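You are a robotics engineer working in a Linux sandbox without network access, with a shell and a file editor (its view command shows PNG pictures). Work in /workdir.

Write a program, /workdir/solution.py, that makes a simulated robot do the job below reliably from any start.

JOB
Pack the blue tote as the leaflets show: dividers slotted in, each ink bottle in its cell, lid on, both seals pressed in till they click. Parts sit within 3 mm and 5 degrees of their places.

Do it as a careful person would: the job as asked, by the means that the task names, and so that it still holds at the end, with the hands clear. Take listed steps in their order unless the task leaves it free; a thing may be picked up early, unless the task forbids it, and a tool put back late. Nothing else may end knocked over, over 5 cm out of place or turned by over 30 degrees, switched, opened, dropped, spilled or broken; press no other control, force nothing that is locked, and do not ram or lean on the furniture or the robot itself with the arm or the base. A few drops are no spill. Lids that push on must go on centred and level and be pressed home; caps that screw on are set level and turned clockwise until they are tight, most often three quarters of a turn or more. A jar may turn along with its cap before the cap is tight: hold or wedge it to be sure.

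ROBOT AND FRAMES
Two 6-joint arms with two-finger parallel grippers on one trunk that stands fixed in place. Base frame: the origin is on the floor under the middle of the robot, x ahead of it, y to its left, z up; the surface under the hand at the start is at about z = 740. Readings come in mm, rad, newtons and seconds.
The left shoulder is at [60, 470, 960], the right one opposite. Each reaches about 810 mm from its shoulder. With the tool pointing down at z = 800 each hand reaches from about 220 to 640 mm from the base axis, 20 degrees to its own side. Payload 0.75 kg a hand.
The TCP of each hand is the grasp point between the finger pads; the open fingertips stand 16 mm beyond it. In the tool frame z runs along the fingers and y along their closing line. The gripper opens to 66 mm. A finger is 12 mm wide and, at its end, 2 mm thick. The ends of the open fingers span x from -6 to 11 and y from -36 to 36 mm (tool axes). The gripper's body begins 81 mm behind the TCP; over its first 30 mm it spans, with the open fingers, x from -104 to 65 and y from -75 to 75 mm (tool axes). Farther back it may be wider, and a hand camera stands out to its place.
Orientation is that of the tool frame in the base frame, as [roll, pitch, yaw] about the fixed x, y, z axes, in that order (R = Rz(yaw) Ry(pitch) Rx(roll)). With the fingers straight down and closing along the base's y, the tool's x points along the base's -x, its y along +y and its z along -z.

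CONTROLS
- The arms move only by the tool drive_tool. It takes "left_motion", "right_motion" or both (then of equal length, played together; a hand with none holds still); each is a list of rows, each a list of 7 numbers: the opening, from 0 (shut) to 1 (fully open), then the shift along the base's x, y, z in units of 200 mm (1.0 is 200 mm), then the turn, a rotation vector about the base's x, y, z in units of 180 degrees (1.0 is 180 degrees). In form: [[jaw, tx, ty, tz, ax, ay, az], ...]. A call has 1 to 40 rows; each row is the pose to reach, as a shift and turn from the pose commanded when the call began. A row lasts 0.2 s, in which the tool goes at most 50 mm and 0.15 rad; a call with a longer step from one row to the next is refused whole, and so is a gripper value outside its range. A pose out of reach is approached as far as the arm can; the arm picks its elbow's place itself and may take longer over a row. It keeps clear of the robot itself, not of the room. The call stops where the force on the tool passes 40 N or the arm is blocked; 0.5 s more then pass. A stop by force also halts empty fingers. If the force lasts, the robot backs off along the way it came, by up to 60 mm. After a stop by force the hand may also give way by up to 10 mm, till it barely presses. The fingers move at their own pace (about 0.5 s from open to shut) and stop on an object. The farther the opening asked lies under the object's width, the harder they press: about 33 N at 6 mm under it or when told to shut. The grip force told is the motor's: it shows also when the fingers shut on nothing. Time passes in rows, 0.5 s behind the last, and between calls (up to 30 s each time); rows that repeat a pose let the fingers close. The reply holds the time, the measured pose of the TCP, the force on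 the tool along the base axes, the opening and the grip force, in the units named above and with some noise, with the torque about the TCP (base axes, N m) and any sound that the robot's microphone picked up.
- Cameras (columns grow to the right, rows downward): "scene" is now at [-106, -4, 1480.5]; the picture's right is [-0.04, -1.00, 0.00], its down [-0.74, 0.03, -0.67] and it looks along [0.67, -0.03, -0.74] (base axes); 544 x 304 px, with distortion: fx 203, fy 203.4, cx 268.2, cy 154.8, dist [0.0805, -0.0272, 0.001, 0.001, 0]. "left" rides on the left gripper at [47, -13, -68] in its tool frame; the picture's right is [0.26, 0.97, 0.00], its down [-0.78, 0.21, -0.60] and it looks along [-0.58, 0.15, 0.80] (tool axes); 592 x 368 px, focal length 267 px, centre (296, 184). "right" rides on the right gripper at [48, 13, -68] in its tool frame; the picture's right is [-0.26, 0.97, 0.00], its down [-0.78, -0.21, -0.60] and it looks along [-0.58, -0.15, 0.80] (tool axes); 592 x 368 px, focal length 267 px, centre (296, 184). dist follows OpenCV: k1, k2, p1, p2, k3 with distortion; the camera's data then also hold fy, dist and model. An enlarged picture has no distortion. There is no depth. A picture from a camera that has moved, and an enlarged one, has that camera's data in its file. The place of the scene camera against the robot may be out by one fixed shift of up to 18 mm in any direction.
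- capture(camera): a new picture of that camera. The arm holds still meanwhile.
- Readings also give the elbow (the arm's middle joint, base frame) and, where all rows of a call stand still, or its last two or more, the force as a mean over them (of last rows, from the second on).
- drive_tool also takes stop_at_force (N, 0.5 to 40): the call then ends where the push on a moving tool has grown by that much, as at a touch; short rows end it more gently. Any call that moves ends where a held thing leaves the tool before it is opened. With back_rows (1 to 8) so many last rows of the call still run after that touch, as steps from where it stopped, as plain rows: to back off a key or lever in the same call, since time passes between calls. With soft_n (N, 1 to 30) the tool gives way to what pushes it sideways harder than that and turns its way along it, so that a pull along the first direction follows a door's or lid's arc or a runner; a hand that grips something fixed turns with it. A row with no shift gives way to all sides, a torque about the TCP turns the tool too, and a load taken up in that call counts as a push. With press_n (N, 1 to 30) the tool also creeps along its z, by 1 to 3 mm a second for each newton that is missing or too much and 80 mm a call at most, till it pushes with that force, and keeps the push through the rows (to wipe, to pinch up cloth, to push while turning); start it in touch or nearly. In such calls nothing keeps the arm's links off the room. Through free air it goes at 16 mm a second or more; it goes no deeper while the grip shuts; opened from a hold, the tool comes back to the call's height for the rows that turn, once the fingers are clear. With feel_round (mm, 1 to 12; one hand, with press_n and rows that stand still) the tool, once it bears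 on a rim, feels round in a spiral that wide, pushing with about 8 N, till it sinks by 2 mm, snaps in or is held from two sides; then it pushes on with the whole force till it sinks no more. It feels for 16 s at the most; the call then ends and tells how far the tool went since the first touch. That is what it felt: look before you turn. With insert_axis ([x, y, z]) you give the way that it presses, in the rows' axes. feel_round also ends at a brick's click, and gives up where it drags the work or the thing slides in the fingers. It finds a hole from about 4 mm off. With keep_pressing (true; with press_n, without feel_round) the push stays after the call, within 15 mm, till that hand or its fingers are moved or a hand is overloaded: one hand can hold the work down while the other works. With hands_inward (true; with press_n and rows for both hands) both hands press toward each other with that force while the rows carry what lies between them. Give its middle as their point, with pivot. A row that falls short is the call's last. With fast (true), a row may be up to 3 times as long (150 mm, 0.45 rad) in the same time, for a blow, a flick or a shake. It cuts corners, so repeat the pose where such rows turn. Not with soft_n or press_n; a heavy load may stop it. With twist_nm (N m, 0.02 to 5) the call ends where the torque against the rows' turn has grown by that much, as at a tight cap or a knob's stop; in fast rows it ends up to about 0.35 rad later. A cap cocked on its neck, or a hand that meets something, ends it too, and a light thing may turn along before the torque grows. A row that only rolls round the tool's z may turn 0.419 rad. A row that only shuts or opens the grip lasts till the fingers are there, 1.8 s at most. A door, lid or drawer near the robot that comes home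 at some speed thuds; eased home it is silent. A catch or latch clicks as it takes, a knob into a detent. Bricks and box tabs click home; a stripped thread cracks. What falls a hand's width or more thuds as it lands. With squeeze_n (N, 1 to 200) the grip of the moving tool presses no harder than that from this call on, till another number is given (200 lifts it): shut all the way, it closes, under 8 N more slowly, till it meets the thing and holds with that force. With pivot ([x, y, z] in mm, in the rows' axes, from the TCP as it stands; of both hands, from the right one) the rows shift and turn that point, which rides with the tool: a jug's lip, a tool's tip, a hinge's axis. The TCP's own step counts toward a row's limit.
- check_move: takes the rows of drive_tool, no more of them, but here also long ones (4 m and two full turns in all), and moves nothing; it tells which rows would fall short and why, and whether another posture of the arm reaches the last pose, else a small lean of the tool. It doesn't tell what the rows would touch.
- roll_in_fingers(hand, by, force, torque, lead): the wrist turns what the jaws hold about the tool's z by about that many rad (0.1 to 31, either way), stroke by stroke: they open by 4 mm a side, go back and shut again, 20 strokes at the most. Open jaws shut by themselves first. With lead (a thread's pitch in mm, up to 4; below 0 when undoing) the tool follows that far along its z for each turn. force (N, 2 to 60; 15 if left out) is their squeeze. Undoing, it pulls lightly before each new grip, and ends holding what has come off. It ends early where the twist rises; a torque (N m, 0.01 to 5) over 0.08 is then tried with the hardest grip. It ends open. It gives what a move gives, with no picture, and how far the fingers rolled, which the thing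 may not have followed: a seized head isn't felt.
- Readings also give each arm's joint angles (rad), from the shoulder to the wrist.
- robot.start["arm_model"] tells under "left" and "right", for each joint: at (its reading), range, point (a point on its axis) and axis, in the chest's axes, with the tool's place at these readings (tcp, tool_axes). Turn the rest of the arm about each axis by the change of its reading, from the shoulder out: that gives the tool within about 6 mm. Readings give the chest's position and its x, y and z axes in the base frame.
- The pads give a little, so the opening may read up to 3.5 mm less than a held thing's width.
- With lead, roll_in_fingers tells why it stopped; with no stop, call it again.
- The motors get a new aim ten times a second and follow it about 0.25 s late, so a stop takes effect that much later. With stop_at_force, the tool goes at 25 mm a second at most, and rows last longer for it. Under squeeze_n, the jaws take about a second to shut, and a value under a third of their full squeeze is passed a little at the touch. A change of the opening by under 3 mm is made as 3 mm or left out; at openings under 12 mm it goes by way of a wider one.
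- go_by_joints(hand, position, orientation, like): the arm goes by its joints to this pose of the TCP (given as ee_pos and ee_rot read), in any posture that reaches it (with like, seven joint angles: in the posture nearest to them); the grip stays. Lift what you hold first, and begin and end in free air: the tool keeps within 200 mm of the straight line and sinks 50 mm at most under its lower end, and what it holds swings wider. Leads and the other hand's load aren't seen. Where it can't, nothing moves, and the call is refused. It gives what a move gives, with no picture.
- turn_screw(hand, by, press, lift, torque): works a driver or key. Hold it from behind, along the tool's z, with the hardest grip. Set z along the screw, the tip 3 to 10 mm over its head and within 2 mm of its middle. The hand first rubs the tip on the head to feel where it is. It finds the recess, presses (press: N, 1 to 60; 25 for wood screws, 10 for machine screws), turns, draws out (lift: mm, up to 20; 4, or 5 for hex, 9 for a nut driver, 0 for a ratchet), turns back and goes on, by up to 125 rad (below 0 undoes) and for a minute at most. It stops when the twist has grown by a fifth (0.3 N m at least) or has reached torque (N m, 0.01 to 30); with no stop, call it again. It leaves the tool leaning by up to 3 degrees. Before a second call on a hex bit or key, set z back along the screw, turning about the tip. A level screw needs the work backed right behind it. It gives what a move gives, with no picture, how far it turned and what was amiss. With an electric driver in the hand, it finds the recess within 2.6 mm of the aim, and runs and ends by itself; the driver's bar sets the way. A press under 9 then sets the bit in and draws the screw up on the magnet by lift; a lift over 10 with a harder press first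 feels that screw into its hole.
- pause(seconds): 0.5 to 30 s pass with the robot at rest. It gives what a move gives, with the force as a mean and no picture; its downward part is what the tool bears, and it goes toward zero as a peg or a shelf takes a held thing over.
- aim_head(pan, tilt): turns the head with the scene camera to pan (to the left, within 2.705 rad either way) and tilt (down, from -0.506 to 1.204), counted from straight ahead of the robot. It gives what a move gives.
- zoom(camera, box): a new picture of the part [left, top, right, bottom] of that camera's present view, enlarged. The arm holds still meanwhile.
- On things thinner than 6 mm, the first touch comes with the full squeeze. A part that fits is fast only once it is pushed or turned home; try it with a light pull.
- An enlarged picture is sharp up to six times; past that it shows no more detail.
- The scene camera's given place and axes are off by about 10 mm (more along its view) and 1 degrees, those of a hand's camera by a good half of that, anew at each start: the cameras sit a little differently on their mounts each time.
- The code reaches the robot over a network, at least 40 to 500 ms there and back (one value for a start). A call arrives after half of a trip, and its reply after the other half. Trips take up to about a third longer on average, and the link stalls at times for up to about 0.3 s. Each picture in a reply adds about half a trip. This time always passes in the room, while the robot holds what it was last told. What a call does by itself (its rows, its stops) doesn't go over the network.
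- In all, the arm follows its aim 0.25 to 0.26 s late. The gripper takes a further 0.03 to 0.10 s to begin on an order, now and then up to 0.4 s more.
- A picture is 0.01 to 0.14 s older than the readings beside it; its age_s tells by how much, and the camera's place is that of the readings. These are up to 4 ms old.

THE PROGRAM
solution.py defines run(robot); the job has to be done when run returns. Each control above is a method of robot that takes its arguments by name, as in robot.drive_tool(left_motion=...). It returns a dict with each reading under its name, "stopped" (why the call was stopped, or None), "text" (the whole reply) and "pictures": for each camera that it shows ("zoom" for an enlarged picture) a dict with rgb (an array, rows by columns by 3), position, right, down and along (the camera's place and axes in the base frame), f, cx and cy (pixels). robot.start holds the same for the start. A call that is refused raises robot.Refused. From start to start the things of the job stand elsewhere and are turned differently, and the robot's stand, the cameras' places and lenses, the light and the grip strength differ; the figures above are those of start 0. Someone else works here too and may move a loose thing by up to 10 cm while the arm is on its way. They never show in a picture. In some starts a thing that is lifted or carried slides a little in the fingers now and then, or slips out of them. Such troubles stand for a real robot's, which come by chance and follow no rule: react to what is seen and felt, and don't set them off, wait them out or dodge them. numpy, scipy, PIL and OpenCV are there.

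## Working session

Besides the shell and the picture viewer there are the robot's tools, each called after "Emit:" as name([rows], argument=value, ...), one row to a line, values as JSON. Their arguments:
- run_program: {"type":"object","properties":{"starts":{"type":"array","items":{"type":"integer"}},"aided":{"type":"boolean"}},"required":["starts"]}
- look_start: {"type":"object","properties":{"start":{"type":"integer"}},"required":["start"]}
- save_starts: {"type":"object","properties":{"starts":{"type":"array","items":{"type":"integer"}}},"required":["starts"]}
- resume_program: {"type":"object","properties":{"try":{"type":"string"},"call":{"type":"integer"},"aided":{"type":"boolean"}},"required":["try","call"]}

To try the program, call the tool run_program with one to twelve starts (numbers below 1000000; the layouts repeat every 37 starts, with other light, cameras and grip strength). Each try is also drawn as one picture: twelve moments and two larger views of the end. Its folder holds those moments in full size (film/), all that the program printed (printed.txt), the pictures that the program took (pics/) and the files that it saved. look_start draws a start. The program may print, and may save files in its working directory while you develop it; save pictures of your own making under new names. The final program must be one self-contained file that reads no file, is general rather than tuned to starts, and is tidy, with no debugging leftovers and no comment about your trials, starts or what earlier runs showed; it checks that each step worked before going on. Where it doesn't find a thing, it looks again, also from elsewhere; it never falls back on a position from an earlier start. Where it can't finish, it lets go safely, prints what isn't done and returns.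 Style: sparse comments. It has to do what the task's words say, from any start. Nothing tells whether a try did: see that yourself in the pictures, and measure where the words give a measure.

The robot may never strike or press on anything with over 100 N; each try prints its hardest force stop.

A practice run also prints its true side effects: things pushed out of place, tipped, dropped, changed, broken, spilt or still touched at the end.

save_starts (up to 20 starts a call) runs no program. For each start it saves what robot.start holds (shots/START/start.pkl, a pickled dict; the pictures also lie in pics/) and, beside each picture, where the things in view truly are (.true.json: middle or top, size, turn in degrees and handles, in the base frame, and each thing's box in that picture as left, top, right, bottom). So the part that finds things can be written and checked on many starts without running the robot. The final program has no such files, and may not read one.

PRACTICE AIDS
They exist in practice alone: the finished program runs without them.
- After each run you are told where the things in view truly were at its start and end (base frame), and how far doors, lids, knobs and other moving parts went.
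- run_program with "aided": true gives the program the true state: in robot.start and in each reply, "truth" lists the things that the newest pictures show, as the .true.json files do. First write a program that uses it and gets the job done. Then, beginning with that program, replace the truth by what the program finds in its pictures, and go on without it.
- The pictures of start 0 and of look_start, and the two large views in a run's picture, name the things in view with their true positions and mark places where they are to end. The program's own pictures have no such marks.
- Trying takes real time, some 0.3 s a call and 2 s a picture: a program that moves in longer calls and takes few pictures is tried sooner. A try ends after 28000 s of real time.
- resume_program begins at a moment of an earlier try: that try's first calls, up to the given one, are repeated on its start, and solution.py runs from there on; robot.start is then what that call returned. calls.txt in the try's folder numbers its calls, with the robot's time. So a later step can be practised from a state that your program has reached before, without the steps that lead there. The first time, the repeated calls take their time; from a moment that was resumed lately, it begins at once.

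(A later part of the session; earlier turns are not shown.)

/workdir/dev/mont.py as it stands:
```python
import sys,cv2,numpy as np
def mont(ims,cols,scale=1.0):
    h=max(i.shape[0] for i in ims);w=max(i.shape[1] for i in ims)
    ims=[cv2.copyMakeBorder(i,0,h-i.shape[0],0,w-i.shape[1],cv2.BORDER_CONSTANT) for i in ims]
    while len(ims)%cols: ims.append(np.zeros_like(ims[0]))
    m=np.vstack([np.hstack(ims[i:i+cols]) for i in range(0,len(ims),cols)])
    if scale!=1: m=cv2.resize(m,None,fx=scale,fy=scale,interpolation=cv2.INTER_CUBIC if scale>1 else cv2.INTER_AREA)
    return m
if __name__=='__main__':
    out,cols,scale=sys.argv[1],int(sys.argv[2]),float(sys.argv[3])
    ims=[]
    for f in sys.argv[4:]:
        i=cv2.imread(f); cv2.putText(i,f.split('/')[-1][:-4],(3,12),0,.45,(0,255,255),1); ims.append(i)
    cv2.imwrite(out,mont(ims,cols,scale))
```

```bash
cd /workdir; cat dev/x_6.py dev/x_spy.py dev/x_common.py dev/sl.sh dev/draw.py
```

```text
RESUME = None
MAXT = 3
class Abort(Exception): pass


def run(robot):
    R = Rec(robot); spy(R)
    try:
        room = restore(R, *RESUME) if RESUME else Packer(R)
        if RESUME: room.begin = lambda: None
        nm, pf, rc, sr = Packer.next_move, Packer.perform, Packer.recover, Packer.search
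        tally = [0, 0]
        def next_move(s):
            R.verbose = 0
            if tally[0] >= MAXT or tally[1] > 32: raise Abort()
            tally[1] += 1
            if s.table:
                for h in HANDS: s.rest(h)
                b = s.__dict__.pop('begin', None)
                if s.__dict__.get('done') is not None: report(s, R, s.__dict__.pop('done'))
                R.say('CHECKPOINT', checkpoint(s), 't', R.t)
            t0 = time.process_time(); m = nm(s)
            R.say('MOVE', describe(m), 'cpu %.0f' % (time.process_time() - t0), 'lacking', [x.name for x in s.lacking()]); R.verbose = 1
            return m
        def perform(s, m):
            try: pf(s, m); s.done = m.thing
            except Trouble as e: R.say('TROUBLE', e); tally[0] += 1; raise
        def search(s):
            a = s.lacking(); sr(s); R.say('SEARCH', [x.name for x in a], '->', [x.name for x in s.lacking()])
        Packer.next_move, Packer.perform, Packer.search = next_move, perform, search
        au = Packer.audit
        def audit(s):
            things = s.fresh
            R.verbose = 1; au(s); R.verbose = 0
            for t in things:
                if t.place is None or t not in s.things: R.say('TROUBLE audit', t.name, t in s.things); tally[0] += 0.5
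        Packer.audit = audit
        cal = Packer.calibrate
        def calibrate(s, h):
            r = cal(s, h); R.say('CAL', h, r, len(s.rig.seen), s.rig.offset(h) / DEG); return r
        Packer.calibrate = calibrate
        try: room.work()
        except Abort: R.say('ABORT'); print('abort'); R.save(); return
        except (Trouble, R.Refused) as e: print('stopped:', e); R.say('STOPPED', e, traceback.format_exc()[-400:])
        room.finish()
        if room.__dict__.get('done') is not None: report(room, R, room.done)
        print('undone', len(room.undone())); R.say('END', len(room.undone()), R.t, 'cpu', time.process_time())
    except Exception:
        R.say(traceback.format_exc()[-900:]); print('CRASH')
    R.save()


def spy(R):
    """logs the fits and the steps, and keeps a drawing of each fit"""
    os.makedirs('fits', exist_ok=True)
    init, count = Fit.__init__, [0]
    def fit_init(s, shape, prior, doubt, views, but=None):
        init(s, shape, prior, doubt, views, but)
        if not R.__dict__.get('verbose'): return
        count[0] += 1
        d = gap(prior @ pose(shape.middle), s.pose @ pose(shape.middle)); d[3:] /= DEG
        sd = np.sqrt(np.diag(moved(s.doubt, pose(shape.middle)))) * [1, 1, 1, 57, 57, 57] if s.count else ''
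        R.say('   fit%d %s %s n%s s%.2f d%s sd%s' % (count[0], shape.name[:6], '+'.join(v.camera[0] for v in views), s.matched, s.share, d, sd))
        for k, v in enumerate(views):
            im = cv2.resize(v.rgb[:, :, ::-1].astype(np.uint8), None, fx=1.5, fy=1.5, interpolation=cv2.INTER_CUBIC)
            E = s.visible(v)
            for p in v.project(apply(s.pose, E[:, :3])) * 1.5:
                cv2.circle(im, (int((p[0] - .5) * 16), int((p[1] - .5) * 16)), 14, (0, 255, 0) if shape.colour != 'green' else (255, 0, 255), -1, cv2.LINE_AA, 4)
            cv2.imwrite('fits/%d_%d.jpg' % (count[0], k), im)
    Fit.__init__ = fit_init
    def wrap_method(cls, name, show):
        f = getattr(cls, name)
        def g(s, *a, **k):
            r = f(s, *a, **k)
            if R.__dict__.get('verbose'): R.say('  ', name, show(s, a, r))
            return r
        setattr(cls, name, g)
    wrap_method(Arm, 'grip', lambda s, a, r: '%.1f %s' % (r, rel(last[0], s) if last[0] and a[0] else ''))
    last = [None, None]
    def rel(s, arm):
        if arm.hand in s.held: last[:] = s, s.held[arm.hand][0]
        thing = last[1]
        if not thing or thing.place is None and arm.hand not in s.held: return ''
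        o, t = true_of(R, thing), true_of(R, s.tote)
        if not (o and t): return ''
        T = flat(*t['centre'][:2], yaw_of(s.tote.pose))
        return 'true%s tilt%s' % (apply(inv(T), o['centre']), o['tilt'])
    wrap_method(Packer, 'bring', lambda s, a, r: 'h%d miss%s F%s %s' % (a[2], (a[0].tool() - s.aim(*a[:4]))[:3, 3], a[0].force, rel(s, a[0])))
    wrap_method(Packer, 'withdraw', lambda s, a, r: rel(s, a[0]))
    follow = Arm.follow
    def fol(s, path, *a, **k):
        r = follow(s, path, *a, **k)
        if s.load < 0: R.say('   push %.0f' % (-9.81 * s.load), (s.tool() - forward(s.hand, path[-1] + s.offset))[:3, 3], s.force, [(o['centre'], o['tilt']) for o in R.truth or [] if ('lid' in o['name'] or 'orange' in o['name']) and o['centre'][2] > 790])
        return r
    Arm.follow = fol


def describe(m):
    T, G = m.thing.pose @ m.take, m.goal @ m.leave
    return '%s %s %s->%s place %s cost %.1f tilt %d,%d' % (m.hand, m.thing.name, m.thing.pose[:2, 3].round(), m.goal[:2, 3].round(), m.place, m.cost,
                                                           np.arccos(min(1, -T[2, 2])) / DEG, np.arccos(min(1, -G[2, 2])) / DEG)


def report(room, R, thing):
    """true pose of a thing in the tote's true frame"""
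    R.capture(camera='scene')
    o, t = true_of(R, thing), true_of(R, room.tote)
    if o and t:
        T = flat(*t['centre'][:2], yaw_of(room.tote.pose) + wrap(t['yaw'] * DEG - yaw_of(room.tote.pose), np.pi))
        at = apply(inv(T), o['centre']) - apply(PLACES[thing.place][2], thing.shape.middle) if thing.place is not None else o['centre'] - apply(thing.pose, thing.shape.middle)
        R.say('   TRUE', thing.name, at, 'tilt', o.get('tilt'), 'yaw', round(wrap(o['yaw'] - t['yaw'], 90), 1), 'tote', t['centre'], t['yaw'])
import types, sys, copyreg
_m = types.ModuleType('prog'); _m.__dict__.update(globals()); sys.modules['prog'] = _m
for _c in list(globals().values()):
    if isinstance(_c, type) and _c.__module__ == __name__: _c.__module__ = 'prog'
_SH = {s.name: s for s in [TOTE, SEAL, LID, RACK, HOLDER, LONG, SHORT, TRUNK, FOREARM] + list(BOTTLE.values())}


class _P(pickle.Pickler):
    def persistent_id(s, o):
        if isinstance(o, Shape) and _SH.get(o.name) is o: return o.name
        if type(o).__name__ == 'Rec': return 'robot'


def dump(o, path):
    with open(path, 'wb') as f: _P(f).dump(o)


def load(path, R=None):
    class U(pickle.Unpickler):
        def persistent_load(s, i): return R if i == 'robot' else _SH[i]
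    return U(open(path, 'rb')).load()


def cube(c, r):
    return np.asarray(c, float) + np.array(list(itertools.product((-r, r), repeat=3)))


def checkpoint(room):
    R = room.robot
    n = R.base + len([1 for l in R.log if not isinstance(l[2], str)])
    last = room.last
    for v in last or []: v.maps = {}
    dump(room, 'room%d.pkl' % n)
    return n


def restore(R, run, n):
    import glob
    R.base = n
    return load(glob.glob('/workdir/runs/%s/room%d.pkl' % (run, n))[0], R)


KEY = {'rack': 'rack', 'holder': 'holder', 'lid': 'lid', 'tote': 'blue', 'seal': 'orange'}


def true_of(R, t):
    key, c = KEY.get(t.name, t.name.split()[0]), apply(t.pose, t.shape.middle)
    near = [o for o in R.truth or [] if key in o['name'] and not (key == 'orange' and 'holder' in o['name'])]
    return min(near, key=lambda o: norm(np.array(o['centre']) - c)) if near else None


def compare(room, R):
    """errors of the world model against the newest truth"""
    out = []
    for t in room.things:
        o = true_of(R, t)
        if o: out.append('%s%s' % (t.name[:3], (apply(t.pose, t.shape.middle) - o['centre']).round().astype(int)))
    return ' '.join(out)
#!/bin/bash
# summary of a log
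grep "MOVE\|TROUBLE\|TRUE\|SEARCH\|CHECKP\|STOP\|END" runs/$1/log.txt | sed 's/ lacking \[\]//; s/ divider//; s/ bottle//; s/\.0\b//g; s/\.\([] ]\)/\1/g; s/  */ /g; s/, 783\]/]/' | awk '/CHECKP/{c=$2;next}/TRUE/{sub(/.*TRUE [a-z]* /,"");printf " => %s",$0;next}{printf "\n%s %s", c, substr($0,1,110)}'; echo
import sys; sys.path.insert(0,'/workdir/dev')
from prog import *
from mont import mont
import pickle,glob
np.set_printoptions(precision=2,suppress=True,linewidth=180)
def draw(view,items,scale=2,crop=None,title='',wire=(),gain=1):
    """items: (shape,pose) or Fit"""
    im=cv2.resize(np.clip(view.rgb[:,:,::-1]*gain,0,255).astype(np.uint8),None,fx=scale,fy=scale,interpolation=cv2.INTER_CUBIC); allp=[]
    for it in items:
        if not isinstance(it,Fit):
            f=Fit.__new__(Fit); f.shape,f.pose=it[:2]; f.but=it[2] if len(it)>2 else None; it=f
        E=it.visible(view)
        if len(E)==0: continue
        uv=view.project(apply(it.pose,E[:,:3]))*scale; allp.append(uv)
        for p in uv: cv2.circle(im,(int((p[0]-.5)*16),int((p[1]-.5)*16)),14,(0,255,0) if it.shape.colour!='green' else (255,0,255),-1,cv2.LINE_AA,4)
    for sh,T in wire:
        for s in sh.solids:
            uv=view.project(apply(T,s.corners))*scale; allp.append(uv)
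            cv2.polylines(im,[cv2.convexHull(np.clip(uv,-5000,5000).astype(np.int32))],True,(0,255,255),1,cv2.LINE_AA)
    if crop is not None and allp:
        c=np.vstack(allp); c=(c.min(0)+c.max(0))/2; w,h=crop; x=int(np.clip(c[0]-w/2,0,max(0,im.shape[1]-w))); y=int(np.clip(c[1]-h/2,0,max(0,im.shape[0]-h))); im=im[y:y+h,x:x+w].copy()
    cv2.putText(im,title,(3,12),0,.45,(0,255,255),1); return im
def show(ims,cols,scale=1): cv2.imwrite('/workdir/dev/m.png',mont(ims,cols,scale))
class End(BaseException): pass
import json,os
exec(open('/workdir/dev/x_common.py').read())
class Replay:
    """replays the calls of a run from call number n on (n = a checkpoint)"""
    class Refused(Exception): pass
    def __init__(s,run,n=0,upto=10**9,base=0):
        s.dir=glob.glob(f'/workdir/runs/{run}*')[0]; s.log=[l for l in pickle.load(open(s.dir+'/rec.pkl','rb')) if not isinstance(l[2],str)]; s.i=n-base; s.upto=upto-base; s.b0=base; s.truth=None
    def pictures(s,n):
        out={}
        shots=[i+1+s.b0 for i,l in enumerate(s.log) if l[0] in ('capture','zoom')]
        files=sorted((f for f in glob.glob(s.dir+'/pics/*.png') if not f.split('/')[-1].startswith('000')),key=lambda f:int(f.split('/')[-1].split('_')[0]))
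        files=files[len(files)-len(shots):]
        for f in [files[shots.index(n)]] if n in shots else []:
            p=json.load(open(f[:-3]+'json')); p['rgb']=cv2.imread(f)[:,:,::-1]; out[f[:-4].split('_')[-1]]=p
        return out
    def __getattr__(s,name):
        if name.startswith('__'): raise AttributeError(name)
        def call(**k):
            if s.i>=min(s.upto,len(s.log)) or s.log[s.i][0]!=name: raise End(s.i+s.b0,name)
            r=s.log[s.i][2]; s.i+=1; s.truth=r.get('truth') or s.truth
            return dict(r,pictures=s.pictures(s.i+s.b0))
        return call
def resumed(run,n,upto=10**9,base=0):
    R=Replay(run,n,upto,base); return R,load(R.dir+'/room%d.pkl'%n,R)
FITS=[]
_init=Fit.__init__
def _spy(s,shape,prior,*a,**k): _init(s,shape,prior,*a,**k); s.prior=prior; FITS.append(s)
Fit.__init__=_spy
def rect(view,T,u,v,ur,vr,s=6,grid=10,title='',gain=1.3,o=(0,0,0)):
    """rectify onto plane o+a*u+b*v in frame T"""
    a=np.arange(ur[0],ur[1],1/s)+.5/s; b=np.arange(vr[1],vr[0],-1/s)-.5/s
    P=apply(T,np.array(o)+a[None,:,None]*np.array(u,float)+b[:,None,None]*np.array(v,float))
    at=(view.project(P)-.5).astype(np.float32); im=np.clip(cv2.remap(view.rgb,at[...,0],at[...,1],cv2.INTER_CUBIC)[:,:,::-1]*gain,0,255).astype(np.uint8).copy()
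    for x in np.arange(np.ceil(ur[0]/grid)*grid,ur[1],grid):
        for y in np.arange(np.ceil(vr[0]/grid)*grid,vr[1],grid): cv2.circle(im,(int((x-ur[0])*s),int((vr[1]-y)*s)),1,(255,255,255),-1)
        if round(x/grid)%2==0: cv2.putText(im,'%d'%x,(int((x-ur[0])*s)-8,im.shape[0]-3),0,.35,(0,255,255))
    for y in np.arange(np.ceil(vr[0]/grid)*grid,vr[1],grid): cv2.putText(im,'%d'%y,(0,int((vr[1]-y)*s)+4),0,.35,(0,255,255))
    cv2.putText(im,title,(30,12),0,.45,(0,255,255),1); return im
def lying(x,y,yaw): return flat(x,y,yaw,TABLE+9)@pose(R=ry(-np.pi/2))@pose((0,0,-16))
def tune(make,p0,inst,iters=5,free=None,sig=3.):
    """make(p)->shape; inst: list of [pose,doubt,views]"""
    p=np.array(p0,float); free=list(range(len(p))) if free is None else free
    for it in range(iters):
        sh=make(p); H=np.eye(len(free))/sig**2; g=(np.array(p0)-p)[free]/sig**2; res=[]
        alts=[make(p+1e-3*np.eye(len(p))[i]) for i in free]
        for I in inst:
            f=Fit(sh,I[0],I[1],I[2],I[3] if len(I)>3 else None); A=[];b=[];w=[]
            for k,v in enumerate(I[2]):
                eye=apply(inv(f.pose),v.pose[:3,3]); E=sh.edges(eye); Ev=f.visible(v); r=f.sample(k,0)
                if r is None: continue
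                idx=[np.argmin(np.abs(E-e).sum(1)) for e in Ev]; at=lambda P:v.project(apply(f.pose,P)); uv=at(Ev[:,:3])
                n=unit(at(Ev[:,:3]+.1*Ev[:,3:6])-uv)[:,::-1]*[1,-1]; n*=np.where(((at(Ev[:,:3]+.1*Ev[:,6:])-uv)*n).sum(1)<0,-1,1)[:,None]
                Es=[a.edges(eye) for a in alts]
                if any(len(e)!=len(E) for e in Es): continue
                Jp=np.array([((at(e[idx,:3])-uv)*n).sum(1)/1e-3 for e in Es]).T
                px=v.f/norm(eye); pl,wt=v.steps(uv,n,int(3+2*px),sh.colour); sg=max(1,px*(1.5 if it<2 else .7)); like=wt*np.exp(-.5*(pl/sg)**2); j=like.argmax(1); rr=np.arange(len(j))
                A.append(np.c_[Jp,r[0]@f.root]); b.append(pl[rr,j]); w.append(like[rr,j]*4)
            if not A: continue
            A=np.vstack(A);b=np.concatenate(b);w=np.concatenate(w); M=(A.T*w)@A; m=A.T@(w*b); n=len(free); Mi=np.linalg.inv(M[n:,n:]+np.eye(6)*8)
            H+=M[:n,:n]-M[:n,n:]@Mi@M[n:,:n]; g+=m[:n]-M[:n,n:]@Mi@m[n:]; res.append(f)
        p[free]+=np.linalg.solve(H,g)
    print(p,'\n sd',np.sqrt(np.diag(np.linalg.inv(H))),[round(f.share,2) for f in res]); return p,res
D={s:pickle.load(open(f'/workdir/runs/017_start{s}/out.pkl','rb')) for s in (40,43)} if 'D017' in sys.argv else None
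```

```bash
cd /workdir; dev/sl.sh 028_start149 | tail -22; grep -n "CHECKPOINT 1103" runs/028_start149/log.txt; awk '/CHECKPOINT 1103/{f=1} f' runs/028_start149/log.txt | cut -c1-200 | head -150
```

```text
375 MOVE right tote [ 543 -163]->[530 0] place None cost 0.2 tilt 8,9 cpu 3 => [-4 -2 -0] tilt 0 yaw 0 tote [526, -2] -99
408 MOVE left black [611 295]->[501 36] place 9 cost 0.6 tilt 31,30 cpu 2 => [ 0.3 -0 -0.3] tilt 0 yaw -12 tote [526, -2] -99
472 MOVE left red [521 310]->[511 100] place 11 cost 1.1 tilt 17,16 cpu 2 => [-0.5 0.9 -0.3] tilt 0 yaw 32 tote [526, -2] -99
528 MOVE left yellow [631 380]->[566 26] place 6 cost 1.3 tilt 31,30 cpu 2 => [ 1.4 0.3 -0.3] tilt 0 yaw 30 tote [526, -2] -99
585 MOVE left green [428 301]->[575 90] place 4 cost 1.8 tilt 30,30 cpu 2 => [ 0.7 0.3 -0.3] tilt 0 yaw 6 tote [526, -2] -99
637 MOVE left black [497 203]->[556 -37] place 8 cost 2.4 tilt 39,39 cpu 1 => [ 0.7 0.2 -0.3] tilt 0 yaw -14 tote [526, -2] -99
696 MOVE left yellow [340 240]->[492 -28] place 7 cost 2.5 tilt 30,30 cpu 2 => [ 0.5 -0 -0.3] tilt 0 yaw -6 tote [526, -2] -99
756 MOVE left green [333 412]->[ 430 -180] place None cost 10.2 tilt 61,62 cpu 2 => [-3 -4 -0.3] tilt 0 yaw 12 tote [526, -2] -99
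787 MOVE right green [ 431 -183]->[483 -91] place 5 cost 0.9 tilt 17,17 cpu 1
787  STOP 807 stopped in row 8 (right hand): the held thing left the tool; the commanded pose is now the measured 
787 TROUBLE the arm was stopped
812 MOVE right green [ 418 -170]->[483 -91] place 5 cost 0.9 tilt 17,17 cpu 2 => [ 0.4 -1.1 -0.3] tilt 0 yaw 2 tote [526, -2] -99
864 MOVE left red [573 186]->[ 430 -180] place None cost 10.7 tilt 61,62 cpu 2 => [-4 -4 -0.3] tilt 0 yaw -29 tote [526, -2] -99
907 MOVE right red [ 431 -183]->[ 547 -101] place 10 cost 0.9 tilt 17,17 cpu 1 => [ 0.5 -0.9 -0.3] tilt 0 yaw -23 tote [526, -2] -99
958 MOVE right lid [ 474 -402]->[529 -1] place 12 cost 1.6 tilt 36,36 cpu 6 => [-0.2 1 0 ] tilt 0 yaw 0 tote [526, -2] -99
1013 MOVE right seal [ 484 -521]->[ 507 -148] place 14 cost 2 tilt 30,60 cpu 1 => [ 1.3 -1 0 ] tilt 0 yaw -40 tote [526, -2] -99
1067 MOVE right seal [ 381 -153]->[ 331 -156] place None cost 7.4 tilt 29,30 cpu 1 => [-11 12 0] tilt 91 yaw -40 tote [526, -2] -99
1103 MOVE left seal [ 334 -155]->[550 145] place 13 cost 2.4 tilt 29,59 cpu 1
1103 TROUBLE the seal does not go in
1240 MOVE left seal [466 299]->[551 145] place 13 cost 1.5 tilt 50,59 cpu 1
1240  STOP 1301 stopped in row 6 (left hand): the force on the tool passed its limit at 40 N (the readings are from
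1240 TROUBLE the seal does not go in
614:CHECKPOINT 1103 t 2107.4
CHECKPOINT 1103 t 2107.4
   fit337 lid s n[141] s0.99 d[-0. -0.  0.  0. -0. -0.] sd[0.2 0.5 0.4 0.1 0.1 0.1]
   fit338 lid l n[114] s1.00 d[-1.2  1.  -1.2  0.2 -0.   0. ] sd[0.5 0.4 0.6 0.2 0.1 0.1]
   fit339 lid r n[182] s1.00 d[ 0.2  1.  -0.6  0.   0.   0. ] sd[0.4 0.1 0.4 0.2 0.1 0.1]
MOVE left seal [ 334. -155.]->[550. 145.] place 13 cost 2.4 tilt 29,59 cpu 1 lacking []
   fit340 seal l n[66] s0.75 d[-0.7  0.8  1.  -0.5  0.  -0. ] sd[0.2 0.1 0.2 0.3 0.1 0.1]
   fit341 seal l n[70] s0.83 d[-0.6 -0.4  0.1  1.1 -0.   0. ] sd[0.2 0.1 0.3 0.4 0.1 0.1]
   grip 26.8 
   grip 16.4 
   withdraw true[-160.3  197.9   18. ] tilt91
   fit342 lid l n[58] s1.00 d[-0.4 -0.   0.1 -0.  -0.1  0.1] sd[0.3 0.3 0.2 0.3 0.1 0.1]
   fit343 lid s n[126] s0.99 d[-0.  0. -0. -0.  0. -0.] sd[0.2 0.3 0.3 0.  0.  0.1]
   fit344 lid r n[171] s0.98 d[-0.8  1.4 -0.4  0.   0.   0. ] sd[0.3 0.1 0.2 0.  0.  0. ]
   fit345 seal l+s+r n[19, 38, 34] s0.65 d[ 0.2 -0.2 -1.7 -0.5 -2.1  0. ] sd[0.1 0.1 0.1 0.5 0.5 0.6]
   fit346 seal l+s+r n[18, 37, 35] s0.63 d[ 0.3 -0.2 -1.7 -0.4 -3.   0.1] sd[0.1 0.1 0.1 0.5 0.4 0.6]
   bring h20 miss[-0.1 -0.2 -1.3] F[ 9.4 -2.  -3.2] true[146.7  -0.8 123. ] tilt177
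   fit347 lid l n[59] s1.00 d[-0.  -0.3  0.2 -0.   0.   0.1] sd[1.6 0.3 0.2 0.3 0.1 0.1]
   fit348 lid s n[118] s0.98 d[ 0. -0.  0. -0. -0.  0.] sd[0.2 0.3 0.3 0.  0.  0.1]
   fit349 lid r n[163] s0.99 d[-0.8  1.5 -0.4  0.   0.   0. ] sd[0.3 0.1 0.2 0.  0.  0. ]
   fit350 seal l+s+r n[17, 37, 35] s0.62 d[ 0.1  0.   0.1 -0.3 -0.1 -0. ] sd[0.1 0.1 0.1 0.6 0.5 0.6]
   fit351 seal l+s+r n[16, 37, 36] s0.62 d[ 0.1  0.   0.1 -0.3 -0.3 -0. ] sd[0.1 0.1 0.1 0.5 0.6 0.6]
   bring h20 miss[ 0.3  0.5 -1.7] F[-1.9  0.5  0.1] true[147.6  -0.6 123. ] tilt177
   bring h7 miss[ 2.1 -0.2 -0.2] F[ 2.1 -0.6 -1.4] true[146.9  -2.8 111. ] tilt177
   fit352 lid l n[55] s0.98 d[-0.3 -0.4  0.3 -0.   0.1  0. ] sd[0.2 0.4 0.2 0.3 0.1 0.1]
   fit353 lid s n[119] s0.98 d[-0. -0.  0.  0. -0.  0.] sd[0.1 0.3 0.3 0.  0.  0.1]
   fit354 lid r n[162] s0.99 d[-0.9  1.5 -0.4  0.   0.   0. ] sd[0.3 0.1 0.2 0.  0.  0. ]
   fit355 seal l+s+r n[17, 38, 36] s0.92 d[-0.2 -0.  -0.5 -0.1 -0.3  0. ] sd[0.1 0.1 0.1 0.5 0.6 0.6]
   fit356 seal l+s+r n[17, 39, 36] s0.92 d[-0.1 -0.1 -0.5 -0.2 -1.  -0. ] sd[0.1 0.1 0.1 0.6 0.9 0.6]
   push 5 [ 0.7 -0.2  1.2] [-5.2  3.2  3.3] [([525.0, -3.0, 837.0], 0), ([549.0, 143.0, 846.0], 176), ([504.0, -147.0, 830.0], 0)]
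   push 10 [ 1.  -0.2  1.1] [2.7 0.3 6.3] [([525.0, -3.0, 837.0], 0), ([549.0, 143.0, 846.0], 176), ([504.0, -147.0, 830.0], 0)]
   push 15 [ 1.3 -0.2  0.8] [0.3 1.  9.5] [([525.0, -3.0, 837.0], 0), ([549.0, 143.0, 846.0], 176), ([504.0, -147.0, 830.0], 0)]
   push 20 [ 1.4 -0.   0.8] [-5.2  0.3 14.3] [([525.0, -3.0, 837.0], 0), ([549.0, 143.0, 846.0], 176), ([504.0, -147.0, 830.0], 0)]
   push 25 [ 1.7 -0.2  0.6] [-7.8  1.8 18.1] [([525.0, -3.0, 837.0], 0), ([549.0, 143.0, 846.0], 177), ([504.0, -147.0, 830.0], 0)]
   push 30 [ 1.8 -0.4  0.6] [-1.7  0.2 20. ] [([525.0, -3.0, 837.0], 0), ([550.0, 143.0, 846.0], 178), ([504.0, -147.0, 830.0], 0)]
   push 35 [ 1.8 -0.6  0.3] [-1.6  0.2 22.6] [([525.0, -3.0, 837.0], 0), ([549.0, 142.0, 846.0], 179), ([504.0, -147.0, 830.0], 0)]
   push 40 [ 1.9 -0.7  0.2] [ 2.5 -0.8 25.2] [([525.0, -3.0, 837.0], 0), ([550.0, 142.0, 846.0], 179), ([504.0, -147.0, 830.0], 0)]
   push 45 [ 2.  -0.7  0.1] [-12.7   4.1  28.7] [([525.0, -3.0, 837.0], 0), ([550.0, 142.0, 846.0], 180), ([504.0, -147.0, 830.0], 0)]
   push 50 [ 2.  -0.7 -0.1] [-1.4  0.7 31. ] [([525.0, -3.0, 837.0], 0), ([550.0, 142.0, 846.0], 180), ([504.0, -147.0, 830.0], 0)]
   push 55 [ 2.1 -0.3 -2.4] [-3.  -0.3 32.7] [([525.0, -3.0, 837.0], 0), ([550.0, 142.0, 846.0], 180), ([504.0, -147.0, 830.0], 0)]
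   bring h24 miss[ 1.  -1.5 -3.9] F[ 2.  -1.  -1.8] true[145.8  -1.9 129. ] tilt179
   fit357 lid l n[60] s1.00 d[ 0.  -0.  -0.2 -0.  -0.  -0.1] sd[1.6 0.3 0.2 0.3 0.1 0.1]
   fit358 lid s n[124] s1.00 d[-0.  -0.2  0.   0.  -0.  -0.1] sd[0.2 0.3 0.3 0.  0.  0.1]
   fit359 lid r n[166] s0.99 d[-0.9  1.4 -0.4  0.   0.  -0. ] sd[0.3 0.1 0.2 0.  0.  0. ]
   fit360 seal l+s+r n[29, 36, 31] s0.65 d[ 0.5  0.1  3.6 -0.  -1.3 -0.1] sd[0.1 0.1 0.1 0.5 0.5 0.6]
   fit361 seal l+s+r n[36, 37, 32] s0.67 d[ 0.5  0.1  3.6 -0.  -1.7 -0.1] sd[0.1 0.1 0.1 0.5 0.4 0.6]
   bring h20 miss[-0.2 -0.6  0.5] F[ 0.2  0.5 -1.6] true[146.7  -0.8 125. ] tilt178
   fit362 lid l n[61] s1.00 d[-0.1 -0.2  0.4 -0.   0.   0. ] sd[1.5 0.3 0.2 0.3 0.1 0.1]
   fit363 lid s n[117] s0.97 d[ 0.  -0.2  0.   0.  -0.  -0.1] sd[0.2 0.3 0.3 0.  0.  0.1]
   fit364 lid r n[168] s1.00 d[-0.9  1.4 -0.4  0.   0.  -0. ] sd[0.3 0.1 0.2 0.  0.  0. ]
   fit365 seal l+s+r n[29, 42, 32] s0.64 d[ 0.  -0.  -0.  -0.1 -0.3 -0. ] sd[0.1 0.1 0.1 0.4 0.3 0.6]
   fit366 seal l+s+r n[26, 43, 32] s0.66 d[ 0.   0.  -0.  -0.1 -0.4 -0. ] sd[0.1 0.1 0.1 0.5 0.5 0.6]
   bring h20 miss[-0.5 -0.3 -0.4] F[ 6.2 -1.8 -2.8] true[146.7  -0.8 124. ] tilt177
   bring h7 miss[ 2.7 -0.4  0.3] F[ 1.9  0.3 -0.7] true[147.1  -3.7 112. ] tilt178
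   fit367 lid l n[59] s1.00 d[-0.3 -0.6 -0.2 -0.  -0.   0.1] sd[0.2 0.4 0.2 0.3 0.1 0.1]
   fit368 lid s n[118] s0.98 d[-0.  -0.1  0.  -0.  -0.  -0.1] sd[0.2 0.3 0.3 0.  0.  0.1]
   fit369 lid r n[163] s1.00 d[-0.9  1.4 -0.4  0.   0.  -0.1] sd[0.3 0.1 0.2 0.  0.  0. ]
   fit370 seal l+s+r n[22, 43, 30] s0.89 d[-0.3  0.1 -0.6  0.  -0.8 -0. ] sd[0.1 0.1 0.1 0.5 0.6 0.6]
   fit371 seal l+s+r n[26, 43, 32] s0.93 d[ 0.1  0.1 -0.5 -0.2 -4.  -0.1] sd[0.1 0.1 0.1 0.5 1.1 0.6]
   push 5 [ 1.9 -0.7  1. ] [ 3.2 -1.2  3.6] [([526.0, -3.0, 837.0], 0), ([551.0, 143.0, 846.0], 176), ([504.0, -147.0, 830.0], 0)]
   push 10 [ 1.7 -0.4  1.2] [-6.2  0.8  7.8] [([526.0, -3.0, 837.0], 0), ([550.0, 143.0, 846.0], 177), ([504.0, -147.0, 830.0], 0)]
   push 15 [ 1.6 -0.4  1.1] [-7.7  2.  10.8] [([525.0, -3.0, 837.0], 0), ([550.0, 143.0, 846.0], 177), ([504.0, -147.0, 830.0], 0)]
   push 20 [ 1.7 -0.3  1. ] [-2.4  0.9 13.9] [([525.0, -3.0, 837.0], 0), ([550.0, 143.0, 846.0], 177), ([504.0, -147.0, 830.0], 0)]
   push 25 [ 1.9 -0.4  1. ] [-5.9  2.9 17.8] [([526.0, -3.0, 837.0], 0), ([550.0, 143.0, 846.0], 177), ([504.0, -147.0, 830.0], 0)]
   push 30 [ 2.2 -0.4  0.9] [-5.6  2.9 21.5] [([526.0, -3.0, 837.0], 0), ([551.0, 143.0, 846.0], 177), ([504.0, -147.0, 830.0], 0)]
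   push 35 [ 2.2 -0.6  0.8] [-0.6  1.6 22.5] [([526.0, -3.0, 837.0], 0), ([551.0, 143.0, 846.0], 178), ([504.0, -147.0, 830.0], 0)]
   push 40 [ 2.3 -0.6  0.7] [-11.5   3.6  27.7] [([526.0, -3.0, 837.0], 0), ([551.0, 143.0, 846.0], 178), ([504.0, -147.0, 830.0], 0)]
   push 45 [ 2.6 -0.6  0.7] [-14.3   5.4  31.2] [([526.0, -3.0, 837.0], 0), ([551.0, 142.0, 846.0], 179), ([504.0, -147.0, 830.0], 0)]
   push 50 [ 2.7 -0.7  0.6] [ 3.1  0.3 31.5] [([526.0, -3.0, 837.0], 0), ([551.0, 142.0, 846.0], 179), ([504.0, -147.0, 830.0], 0)]
   push 55 [ 2.7 -0.6  0.6] [-7.6  1.3 36.2] [([526.0, -3.0, 837.0], 0), ([551.0, 142.0, 846.0], 179), ([504.0, -147.0, 830.0], 0)]
   bring h24 miss[ 0.5 -0.7 -2.3] F[ 1.1  0.9 -1.5] true[146.8  -1.8 127. ] tilt178
   fit372 lid l n[65] s1.00 d[ 0.  -0.1 -0.2 -0.   0.  -0.1] sd[1.5 0.3 0.2 0.3 0.1 0.1]
   fit373 lid s n[123] s0.98 d[-0.  -0.6  0.1  0.  -0.  -0.1] sd[0.2 0.3 0.3 0.  0.  0.1]
   fit374 lid r n[155] s0.97 d[-0.9  1.1 -0.4  0.   0.  -0.1] sd[0.3 0.1 0.2 0.  0.  0. ]
   fit375 seal l+s+r n[32, 35, 30] s0.63 d[ 0.5 -0.   0.7  0.4  0.   0. ] sd[0.1 0.1 0.1 0.4 0.5 0.6]
   fit376 seal l+s+r n[31, 34, 29] s0.58 d[ 1.   0.   0.7  0.5 -3.6 -0. ] sd[0.2 0.1 0.1 0.4 1.3 0.6]
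   bring h20 miss[-0.3 -0.3 -1. ] F[-5.8  2.4  0. ] true[146.7  -0.8 123. ] tilt179
   fit377 lid l n[63] s1.00 d[-0.   0.   0.2  0.   0.  -0. ] sd[1.5 0.3 0.2 0.3 0.1 0.1]
   fit378 lid s n[119] s0.98 d[-0.  -0.5  0.1 -0.  -0.  -0.1] sd[0.2 0.3 0.3 0.  0.  0.1]
   fit379 lid r n[132] s1.00 d[ 2.9  0.9  0.1 -0.   0.  -0.2] sd[0.3 0.1 0.2 0.  0.  0. ]
   fit380 seal l+s+r n[31, 38, 29] s0.62 d[ 0.  -0.   0.   0.1  0.6  0. ] sd[0.1 0.1 0.1 0.4 0.3 0.6]
   fit381 seal l+s+r n[36, 35, 28] s0.62 d[ 0.  -0.1  0.  -0.   0.8  0. ] sd[0.1 0.1 0.1 0.4 0.3 0.6]
   bring h20 miss[-0.7  0.1 -3. ] F[ 2.5 -0.3 -2.5] true[146.7  -0.8 122. ] tilt179
   bring h7 miss[ 1.6 -0.6 -0.6] F[ 7.6 -2.3 -2.1] true[146.9  -2.8 111. ] tilt179
   fit382 lid l n[58] s1.00 d[ 0.7 -0.3  0.2  0.   0.  -0. ] sd[0.3 0.4 0.2 0.3 0.1 0.1]
   fit383 lid s n[116] s0.96 d[-0.  -0.4  0.  -0.  -0.  -0.1] sd[0.2 0.3 0.3 0.  0.  0.1]
   fit384 lid r n[128] s1.00 d[ 2.8  0.9  0.1 -0.   0.  -0.2] sd[0.3 0.1 0.2 0.  0.  0. ]
   fit385 seal l+s+r n[32, 46, 31] s0.96 d[ 0.4 -0.   0.1  0.2 -0.9  0. ] sd[0.1 0.1 0.1 0.5 0.6 0.6]
   fit386 seal l+s+r n[29, 41, 32] s0.92 d[ 0.8  0.   0.2 -0.  -4.8 -0.1] sd[0.1 0.1 0.1 0.5 1.2 0.6]
   push 5 [ 1.2 -0.6  1.5] [ 3.1 -0.3  2.9] [([526.0, -3.0, 837.0], 0), ([550.0, 143.0, 846.0], 179), ([504.0, -147.0, 830.0], 0)]
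   push 10 [ 1.6 -0.8  1.4] [-11.7   3.2   8.8] [([526.0, -3.0, 837.0], 0), ([550.0, 143.0, 846.0], 179), ([504.0, -147.0, 830.0], 0)]
   push 15 [ 2.  -0.8  1.3] [-7.9  2.  12.1] [([526.0, -3.0, 837.0], 0), ([550.0, 143.0, 846.0], 179), ([504.0, -147.0, 830.0], 0)]
   push 20 [ 2.1 -0.9  1.3] [-3.   1.6 13.8] [([526.0, -3.0, 837.0], 0), ([550.0, 143.0, 846.0], 179), ([504.0, -147.0, 830.0], 0)]
   push 25 [ 2.3 -0.9  1.1] [ 6.1 -0.9 15.1] [([526.0, -3.0, 837.0], 0), ([551.0, 143.0, 846.0], 179), ([504.0, -147.0, 830.0], 0)]
   push 30 [ 2.2 -0.7  1.3] [-4.8  1.5 19.3] [([526.0, -3.0, 837.0], 0), ([551.0, 143.0, 846.0], 179), ([504.0, -147.0, 830.0], 0)]
   push 35 [ 2.3 -0.7  0.9] [-10.9   3.2  24.7] [([526.0, -3.0, 837.0], 0), ([551.0, 143.0, 846.0], 179), ([504.0, -147.0, 830.0], 0)]
   push 40 [ 2.3 -0.8  1. ] [-13.    4.8  27.7] [([526.0, -3.0, 837.0], 0), ([551.0, 143.0, 846.0], 179), ([504.0, -147.0, 830.0], 0)]
   push 45 [ 2.5 -0.7  0.9] [-12.2   4.3  30.9] [([526.0, -3.0, 837.0], 0), ([551.0, 142.0, 846.0], 179), ([504.0, -147.0, 830.0], 0)]
   push 50 [ 2.6 -0.7  0.9] [-2.1  0.8 33.7] [([526.0, -3.0, 837.0], 0), ([551.0, 142.0, 846.0], 180), ([504.0, -147.0, 830.0], 0)]
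   push 55 [ 2.6 -0.7  0.8] [-4.3  2.6 36.5] [([526.0, -3.0, 837.0], 0), ([551.0, 142.0, 846.0], 180), ([504.0, -147.0, 830.0], 0)]
   bring h24 miss[ 1.3 -0.9 -2.1] F[-6.2  1.4 -0.1] true[146.   -2.9 127. ] tilt179
TROUBLE the seal does not go in
   withdraw true[146.   -2.9 128. ] tilt178
CHECKPOINT 1240 t 2357.3
   fit387 lid s n[140] s0.98 d[-0.  0.  0.  0.  0. -0.] sd[0.2 0.5 0.4 0.1 0.1 0.1]
   fit388 lid r n[179] s0.99 d[ 2.6  1.8  0.5  0.   0.  -0. ] sd[0.4 0.1 0.4 0.2 0.1 0.1]
MOVE left seal [466. 299.]->[551. 145.] place 13 cost 1.5 tilt 50,59 cpu 1 lacking []
   withdraw true[294.5 132.6 404. ] tilt105
   fit389 lid l n[69] s1.00 d[-0.1 -0.6  0.7 -0.   0.   0.1] sd[1.6 0.3 0.2 0.3 0.1 0.1]
   fit390 lid s n[132] s0.99 d[-0.1  0.  -0.   0.   0.  -0. ] sd[0.2 0.3 0.3 0.  0.  0.1]
   fit391 lid r n[122] s0.98 d[ 0.2 -0.1 -0.1 -0.   0.  -0. ] sd[0.3 0.1 0.2 0.  0.  0. ]
   fit392 seal l+s+r n[29, 42, 31] s0.65 d[ 0.1  0.1  0.1  0.2 -1.  -0. ] sd[0.1 0.1 0.1 0.5 0.7 0.6]
   fit393 seal l+s+r n[33, 45, 32] s0.72 d[-0.2  0.   0.1  0.   1.3 -0. ] sd[0.1 0.1 0.1 0.4 0.5 0.6]
   bring h20 miss[-0.  -0.1 -0.5] F[-5.4  1.1  0.3] true[146.8  -1.  124. ] tilt178
   fit394 lid l n[66] s1.00 d[ 0.  -0.3 -0.3 -0.  -0.   0.1] sd[1.5 0.3 0.2 0.3 0.1 0.1]
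   fit395 lid s n[119] s0.98 d[-0.1 -0.   0.   0.   0.  -0. ] sd[0.2 0.3 0.3 0.  0.  0.1]
   fit396 lid r n[110] s1.00 d[ 0.3 -0.1  0.  -0.  -0.  -0. ] sd[0.2 0.1 0.2 0.  0.  0. ]
   fit397 seal l+s+r n[36, 43, 29] s0.67 d[-0.1 -0.  -0.   0.3  1.4  0. ] sd[0.1 0.1 0.1 0.5 0.3 0.6]
   fit398 seal l+s+r n[38, 43, 32] s0.70 d[-0.1  0.   0.   0.3  1.5  0. ] sd[0.1 0.1 0.1 0.4 0.4 0.6]
   bring h20 miss[ 0.1 -0.3  1.4] F[-8.1  1.4  0.7] true[147.  -2. 126.] tilt180
   bring h7 miss[ 3.2 -0.3 -0.2] F[ 1.2  0.1 -0.9] true[147.4  -5.  111. ] tilt180
   fit399 lid l n[59] s1.00 d[ 0.5  0.4  0.3  0.   0.1 -0.1] sd[0.2 0.4 0.2 0.3 0.1 0.1]
   fit400 lid s n[118] s0.98 d[-0.  -0.1  0.   0.  -0.  -0. ] sd[0.2 0.3 0.3 0.  0.  0.1]
   fit401 lid r n[109] s1.00 d[ 0.3 -0.2  0.  -0.  -0.   0. ] sd[0.2 0.1 0.2 0.  0.  0. ]
   fit402 seal l+s+r n[32, 45, 32] s0.95 d[ 0.1  0.1 -0.1  0.1 -0.9 -0. ] sd[0.1 0.1 0.1 0.5 0.6 0.6]
   fit403 seal l+s+r n[29, 43, 32] s0.93 d[ 0.6  0.1 -0.  -0.1 -5.2 -0. ] sd[0.1 0.1 0.1 0.5 1.1 0.6]
   bring h24 miss[-0.3 -0.9 -1.9] F[-5.4  1.3 -0.3] true[145.8  -1.2 127. ] tilt179
   fit404 lid l n[67] s1.00 d[-0.   0.3  0.   0.   0.  -0. ] sd[1.5 0.3 0.2 0.3 0.1 0.1]
   fit405 lid s n[126] s1.00 d[-0.1 -0.1  0.  -0.   0.  -0. ] sd[0.2 0.3 0.3 0.  0.  0.1]
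   fit406 lid r n[116] s1.00 d[ 0.2 -0.1 -0.1 -0.   0.  -0. ] sd[0.2 0.1 0.2 0.  0.  0. ]
   fit407 seal l+s+r n[33, 40, 30] s0.65 d[-0.2  0.   0.1  0.2  1.2  0. ] sd[0.1 0.1 0.1 0.5 0.4 0.6]
   fit408 seal l+s+r n[30, 41, 30] s0.67 d[-0.1  0.   0.1  0.1  0.2  0. ] sd[0.1 0.1 0.1 0.5 0.5 0.6]
   bring h20 miss[ 0.3 -0.5 -0.3] F[ 2.  -1.8 -0.7] true[147.  -2. 124.] tilt180
   fit409 lid l n[63] s1.00 d[-0.   0.1  0.1  0.   0.  -0. ] sd[1.5 0.3 0.2 0.3 0.1 0.1]
   fit410 lid s n[120] s0.99 d[ 0.  0.  0.  0.  0. -0.] sd[0.2 0.3 0.3 0.  0.  0.1]
   fit411 lid r n[110] s1.00 d[ 0.   0.  -0.1 -0.   0.  -0. ] sd[0.2 0.1 0.2 0.  0.  0. ]
   fit412 seal l+s+r n[30, 43, 32] s0.69 d[ 0.1 -0.  -0.1 -0.2 -0.7  0. ] sd[0.1 0.1 0.1 0.4 0.4 0.6]
   fit413 seal l+s+r n[38, 43, 32] s0.71 d[ 0.1 -0.  -0.  -0.  -0.4  0. ] sd[0.1 0.1 0.1 0.4 0.4 0.6]
   bring h20 miss[-0.1 -0.1 -0.8] F[-5.2  0.7  0.8] true[147.  -2. 124.] tilt179
   bring h7 miss[ 0.9  0.2 -1.6] F[-8.   2.   0.9] true[147.  -2. 110.] tilt179
   fit414 lid l n[60] s1.00 d[-1. -0. -0. -0.  0.  0.] sd[0.2 0.4 0.2 0.3 0.1 0.1]
   fit415 lid s n[119] s0.98 d[-0.  0.  0. -0. -0. -0.] sd[0.2 0.3 0.3 0.  0.  0.1]
   fit416 lid r n[110] s1.00 d[-0.1  0.  -0.1 -0.   0.  -0. ] sd[0.2 0.1 0.2 0.  0.  0. ]
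   fit417 seal l+s+r n[22, 39, 27] s0.84 d[-0.6  0.1 -0.7 -0.  -0.6 -0. ] sd[0.1 0.1 0.1 0.5 0.6 0.6]
   fit418 seal l+s+r n[26, 41, 29] s0.93 d[ 0.1  0.1 -0.6 -0.1 -5.5 -0. ] sd[0.2 0.1 0.1 0.6 1.2 0.6]
   push 5 [ 0.6 -0.9  1.2] [-0.4  0.3  3.3] [([526.0, -3.0, 837.0], 0), ([550.0, 142.0, 846.0], 178), ([504.0, -147.0, 830.0], 0)]
   push 10 [ 0.7 -0.7  1.1] [1.1 0.5 6.7] [([526.0, -3.0, 837.0], 0), ([550.0, 142.0, 846.0], 179), ([504.0, -147.0, 830.0], 0)]
   push 15 [ 0.8 -0.7  1. ] [2.2 0.5 9.6] [([526.0, -3.0, 837.0], 0), ([550.0, 142.0, 846.0], 179), ([504.0, -147.0, 830.0], 0)]
   push 20 [ 1.  -0.6  1. ] [-8.3  2.4 15.3] [([526.0, -3.0, 837.0], 0), ([550.0, 142.0, 846.0], 179), ([504.0, -147.0, 830.0], 0)]
   push 25 [ 1.1 -0.7  0.9] [-6.5  3.  18.7] [([526.0, -3.0, 837.0], 0), ([550.0, 142.0, 846.0], 179), ([504.0, -147.0, 830.0], 0)]
   push 30 [ 1.1 -0.9  0.7] [-4.9  2.8 20.2] [([526.0, -3.0, 837.0], 0), ([550.0, 142.0, 846.0], 179), ([504.0, -147.0, 830.0], 0)]
```

```bash
cd /workdir; ls runs/028_start149/ | head -20; f=runs/028_start149/fits; python dev/mont.py dev/m.png 3 0.6 $f/340_0.jpg $f/341_0.jpg $f/345_0.jpg $f/345_1.jpg $f/345_2.jpg $f/355_2.jpg; awk '/CHECKPOINT 1067/{f=1} /CHECKPOINT 1103/{f=0} f' runs/028_start149/log.txt | cut -c1-200
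```

```text
calls.txt
film
film.png
fits
log.txt
pics
printed.txt
rec.pkl
room1013.pkl
room1067.pkl
room1103.pkl
room1240.pkl
room131.pkl
room179.pkl
room233.pkl
room283.pkl
room343.pkl
room375.pkl
room408.pkl
room43.pkl
CHECKPOINT 1067 t 2041.9
   fit330 lid s n[141] s0.99 d[ 0.  -0.   0.1  0.1 -0.   0. ] sd[0.2 0.5 0.4 0.1 0.1 0.1]
   fit331 lid l n[114] s1.00 d[-1.2  1.  -1.2  0.2 -0.   0. ] sd[0.5 0.4 0.6 0.2 0.1 0.1]
   fit332 lid r n[125] s0.99 d[ 0.1  1.  -0.7  0.1  0.  -0. ] sd[0.4 0.2 0.5 0.2 0.1 0.1]
MOVE right seal [ 381. -153.]->[ 331. -156.] place None cost 7.4 tilt 29,30 cpu 1 lacking []
   fit333 seal r n[67] s0.78 d[0.7 0.9 0.7 1.7 0.  0. ] sd[0.2 0.1 0.2 0.3 0.1 0.1]
   fit334 seal r n[69] s0.84 d[-0.2  0.1 -0.1 -0.9 -0.  -0. ] sd[0.3 0.1 0.3 0.5 0.1 0.1]
   grip 38.0 true[-146.7    0.8   90. ] tilt0
   grip 16.4 
   withdraw true[-173.5  156.5   21. ] tilt92
   fit335 seal r+s n[21, 0] s0.91 d[ 0.2 -0.1 -0.8  0.1  0.5  0.1] sd[0.3 0.2 0.6 0.6 1.3 0.6]
   fit336 seal r+s n[21, 0] s0.88 d[ 0.4 -0.   0.   0.1  2.8  0. ] sd[0.4 0.3 1.2 0.6 2.5 0.6]
   bring h6 miss[ 0.6 -0.6  0.3] F[ 1.   2.  -1.3] true[-164.3  197.3   15. ] tilt91
   bring h-1 miss[0.6 0.2 1.3] F[0.4 2.5 0.7] true[-163.3  197.4    9. ] tilt91
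   grip 38.4 
   withdraw 
   TRUE seal [-11.  12.   0.] tilt 91 yaw -40.0 tote [526.0, -2.0, 783.0] -99.0
```

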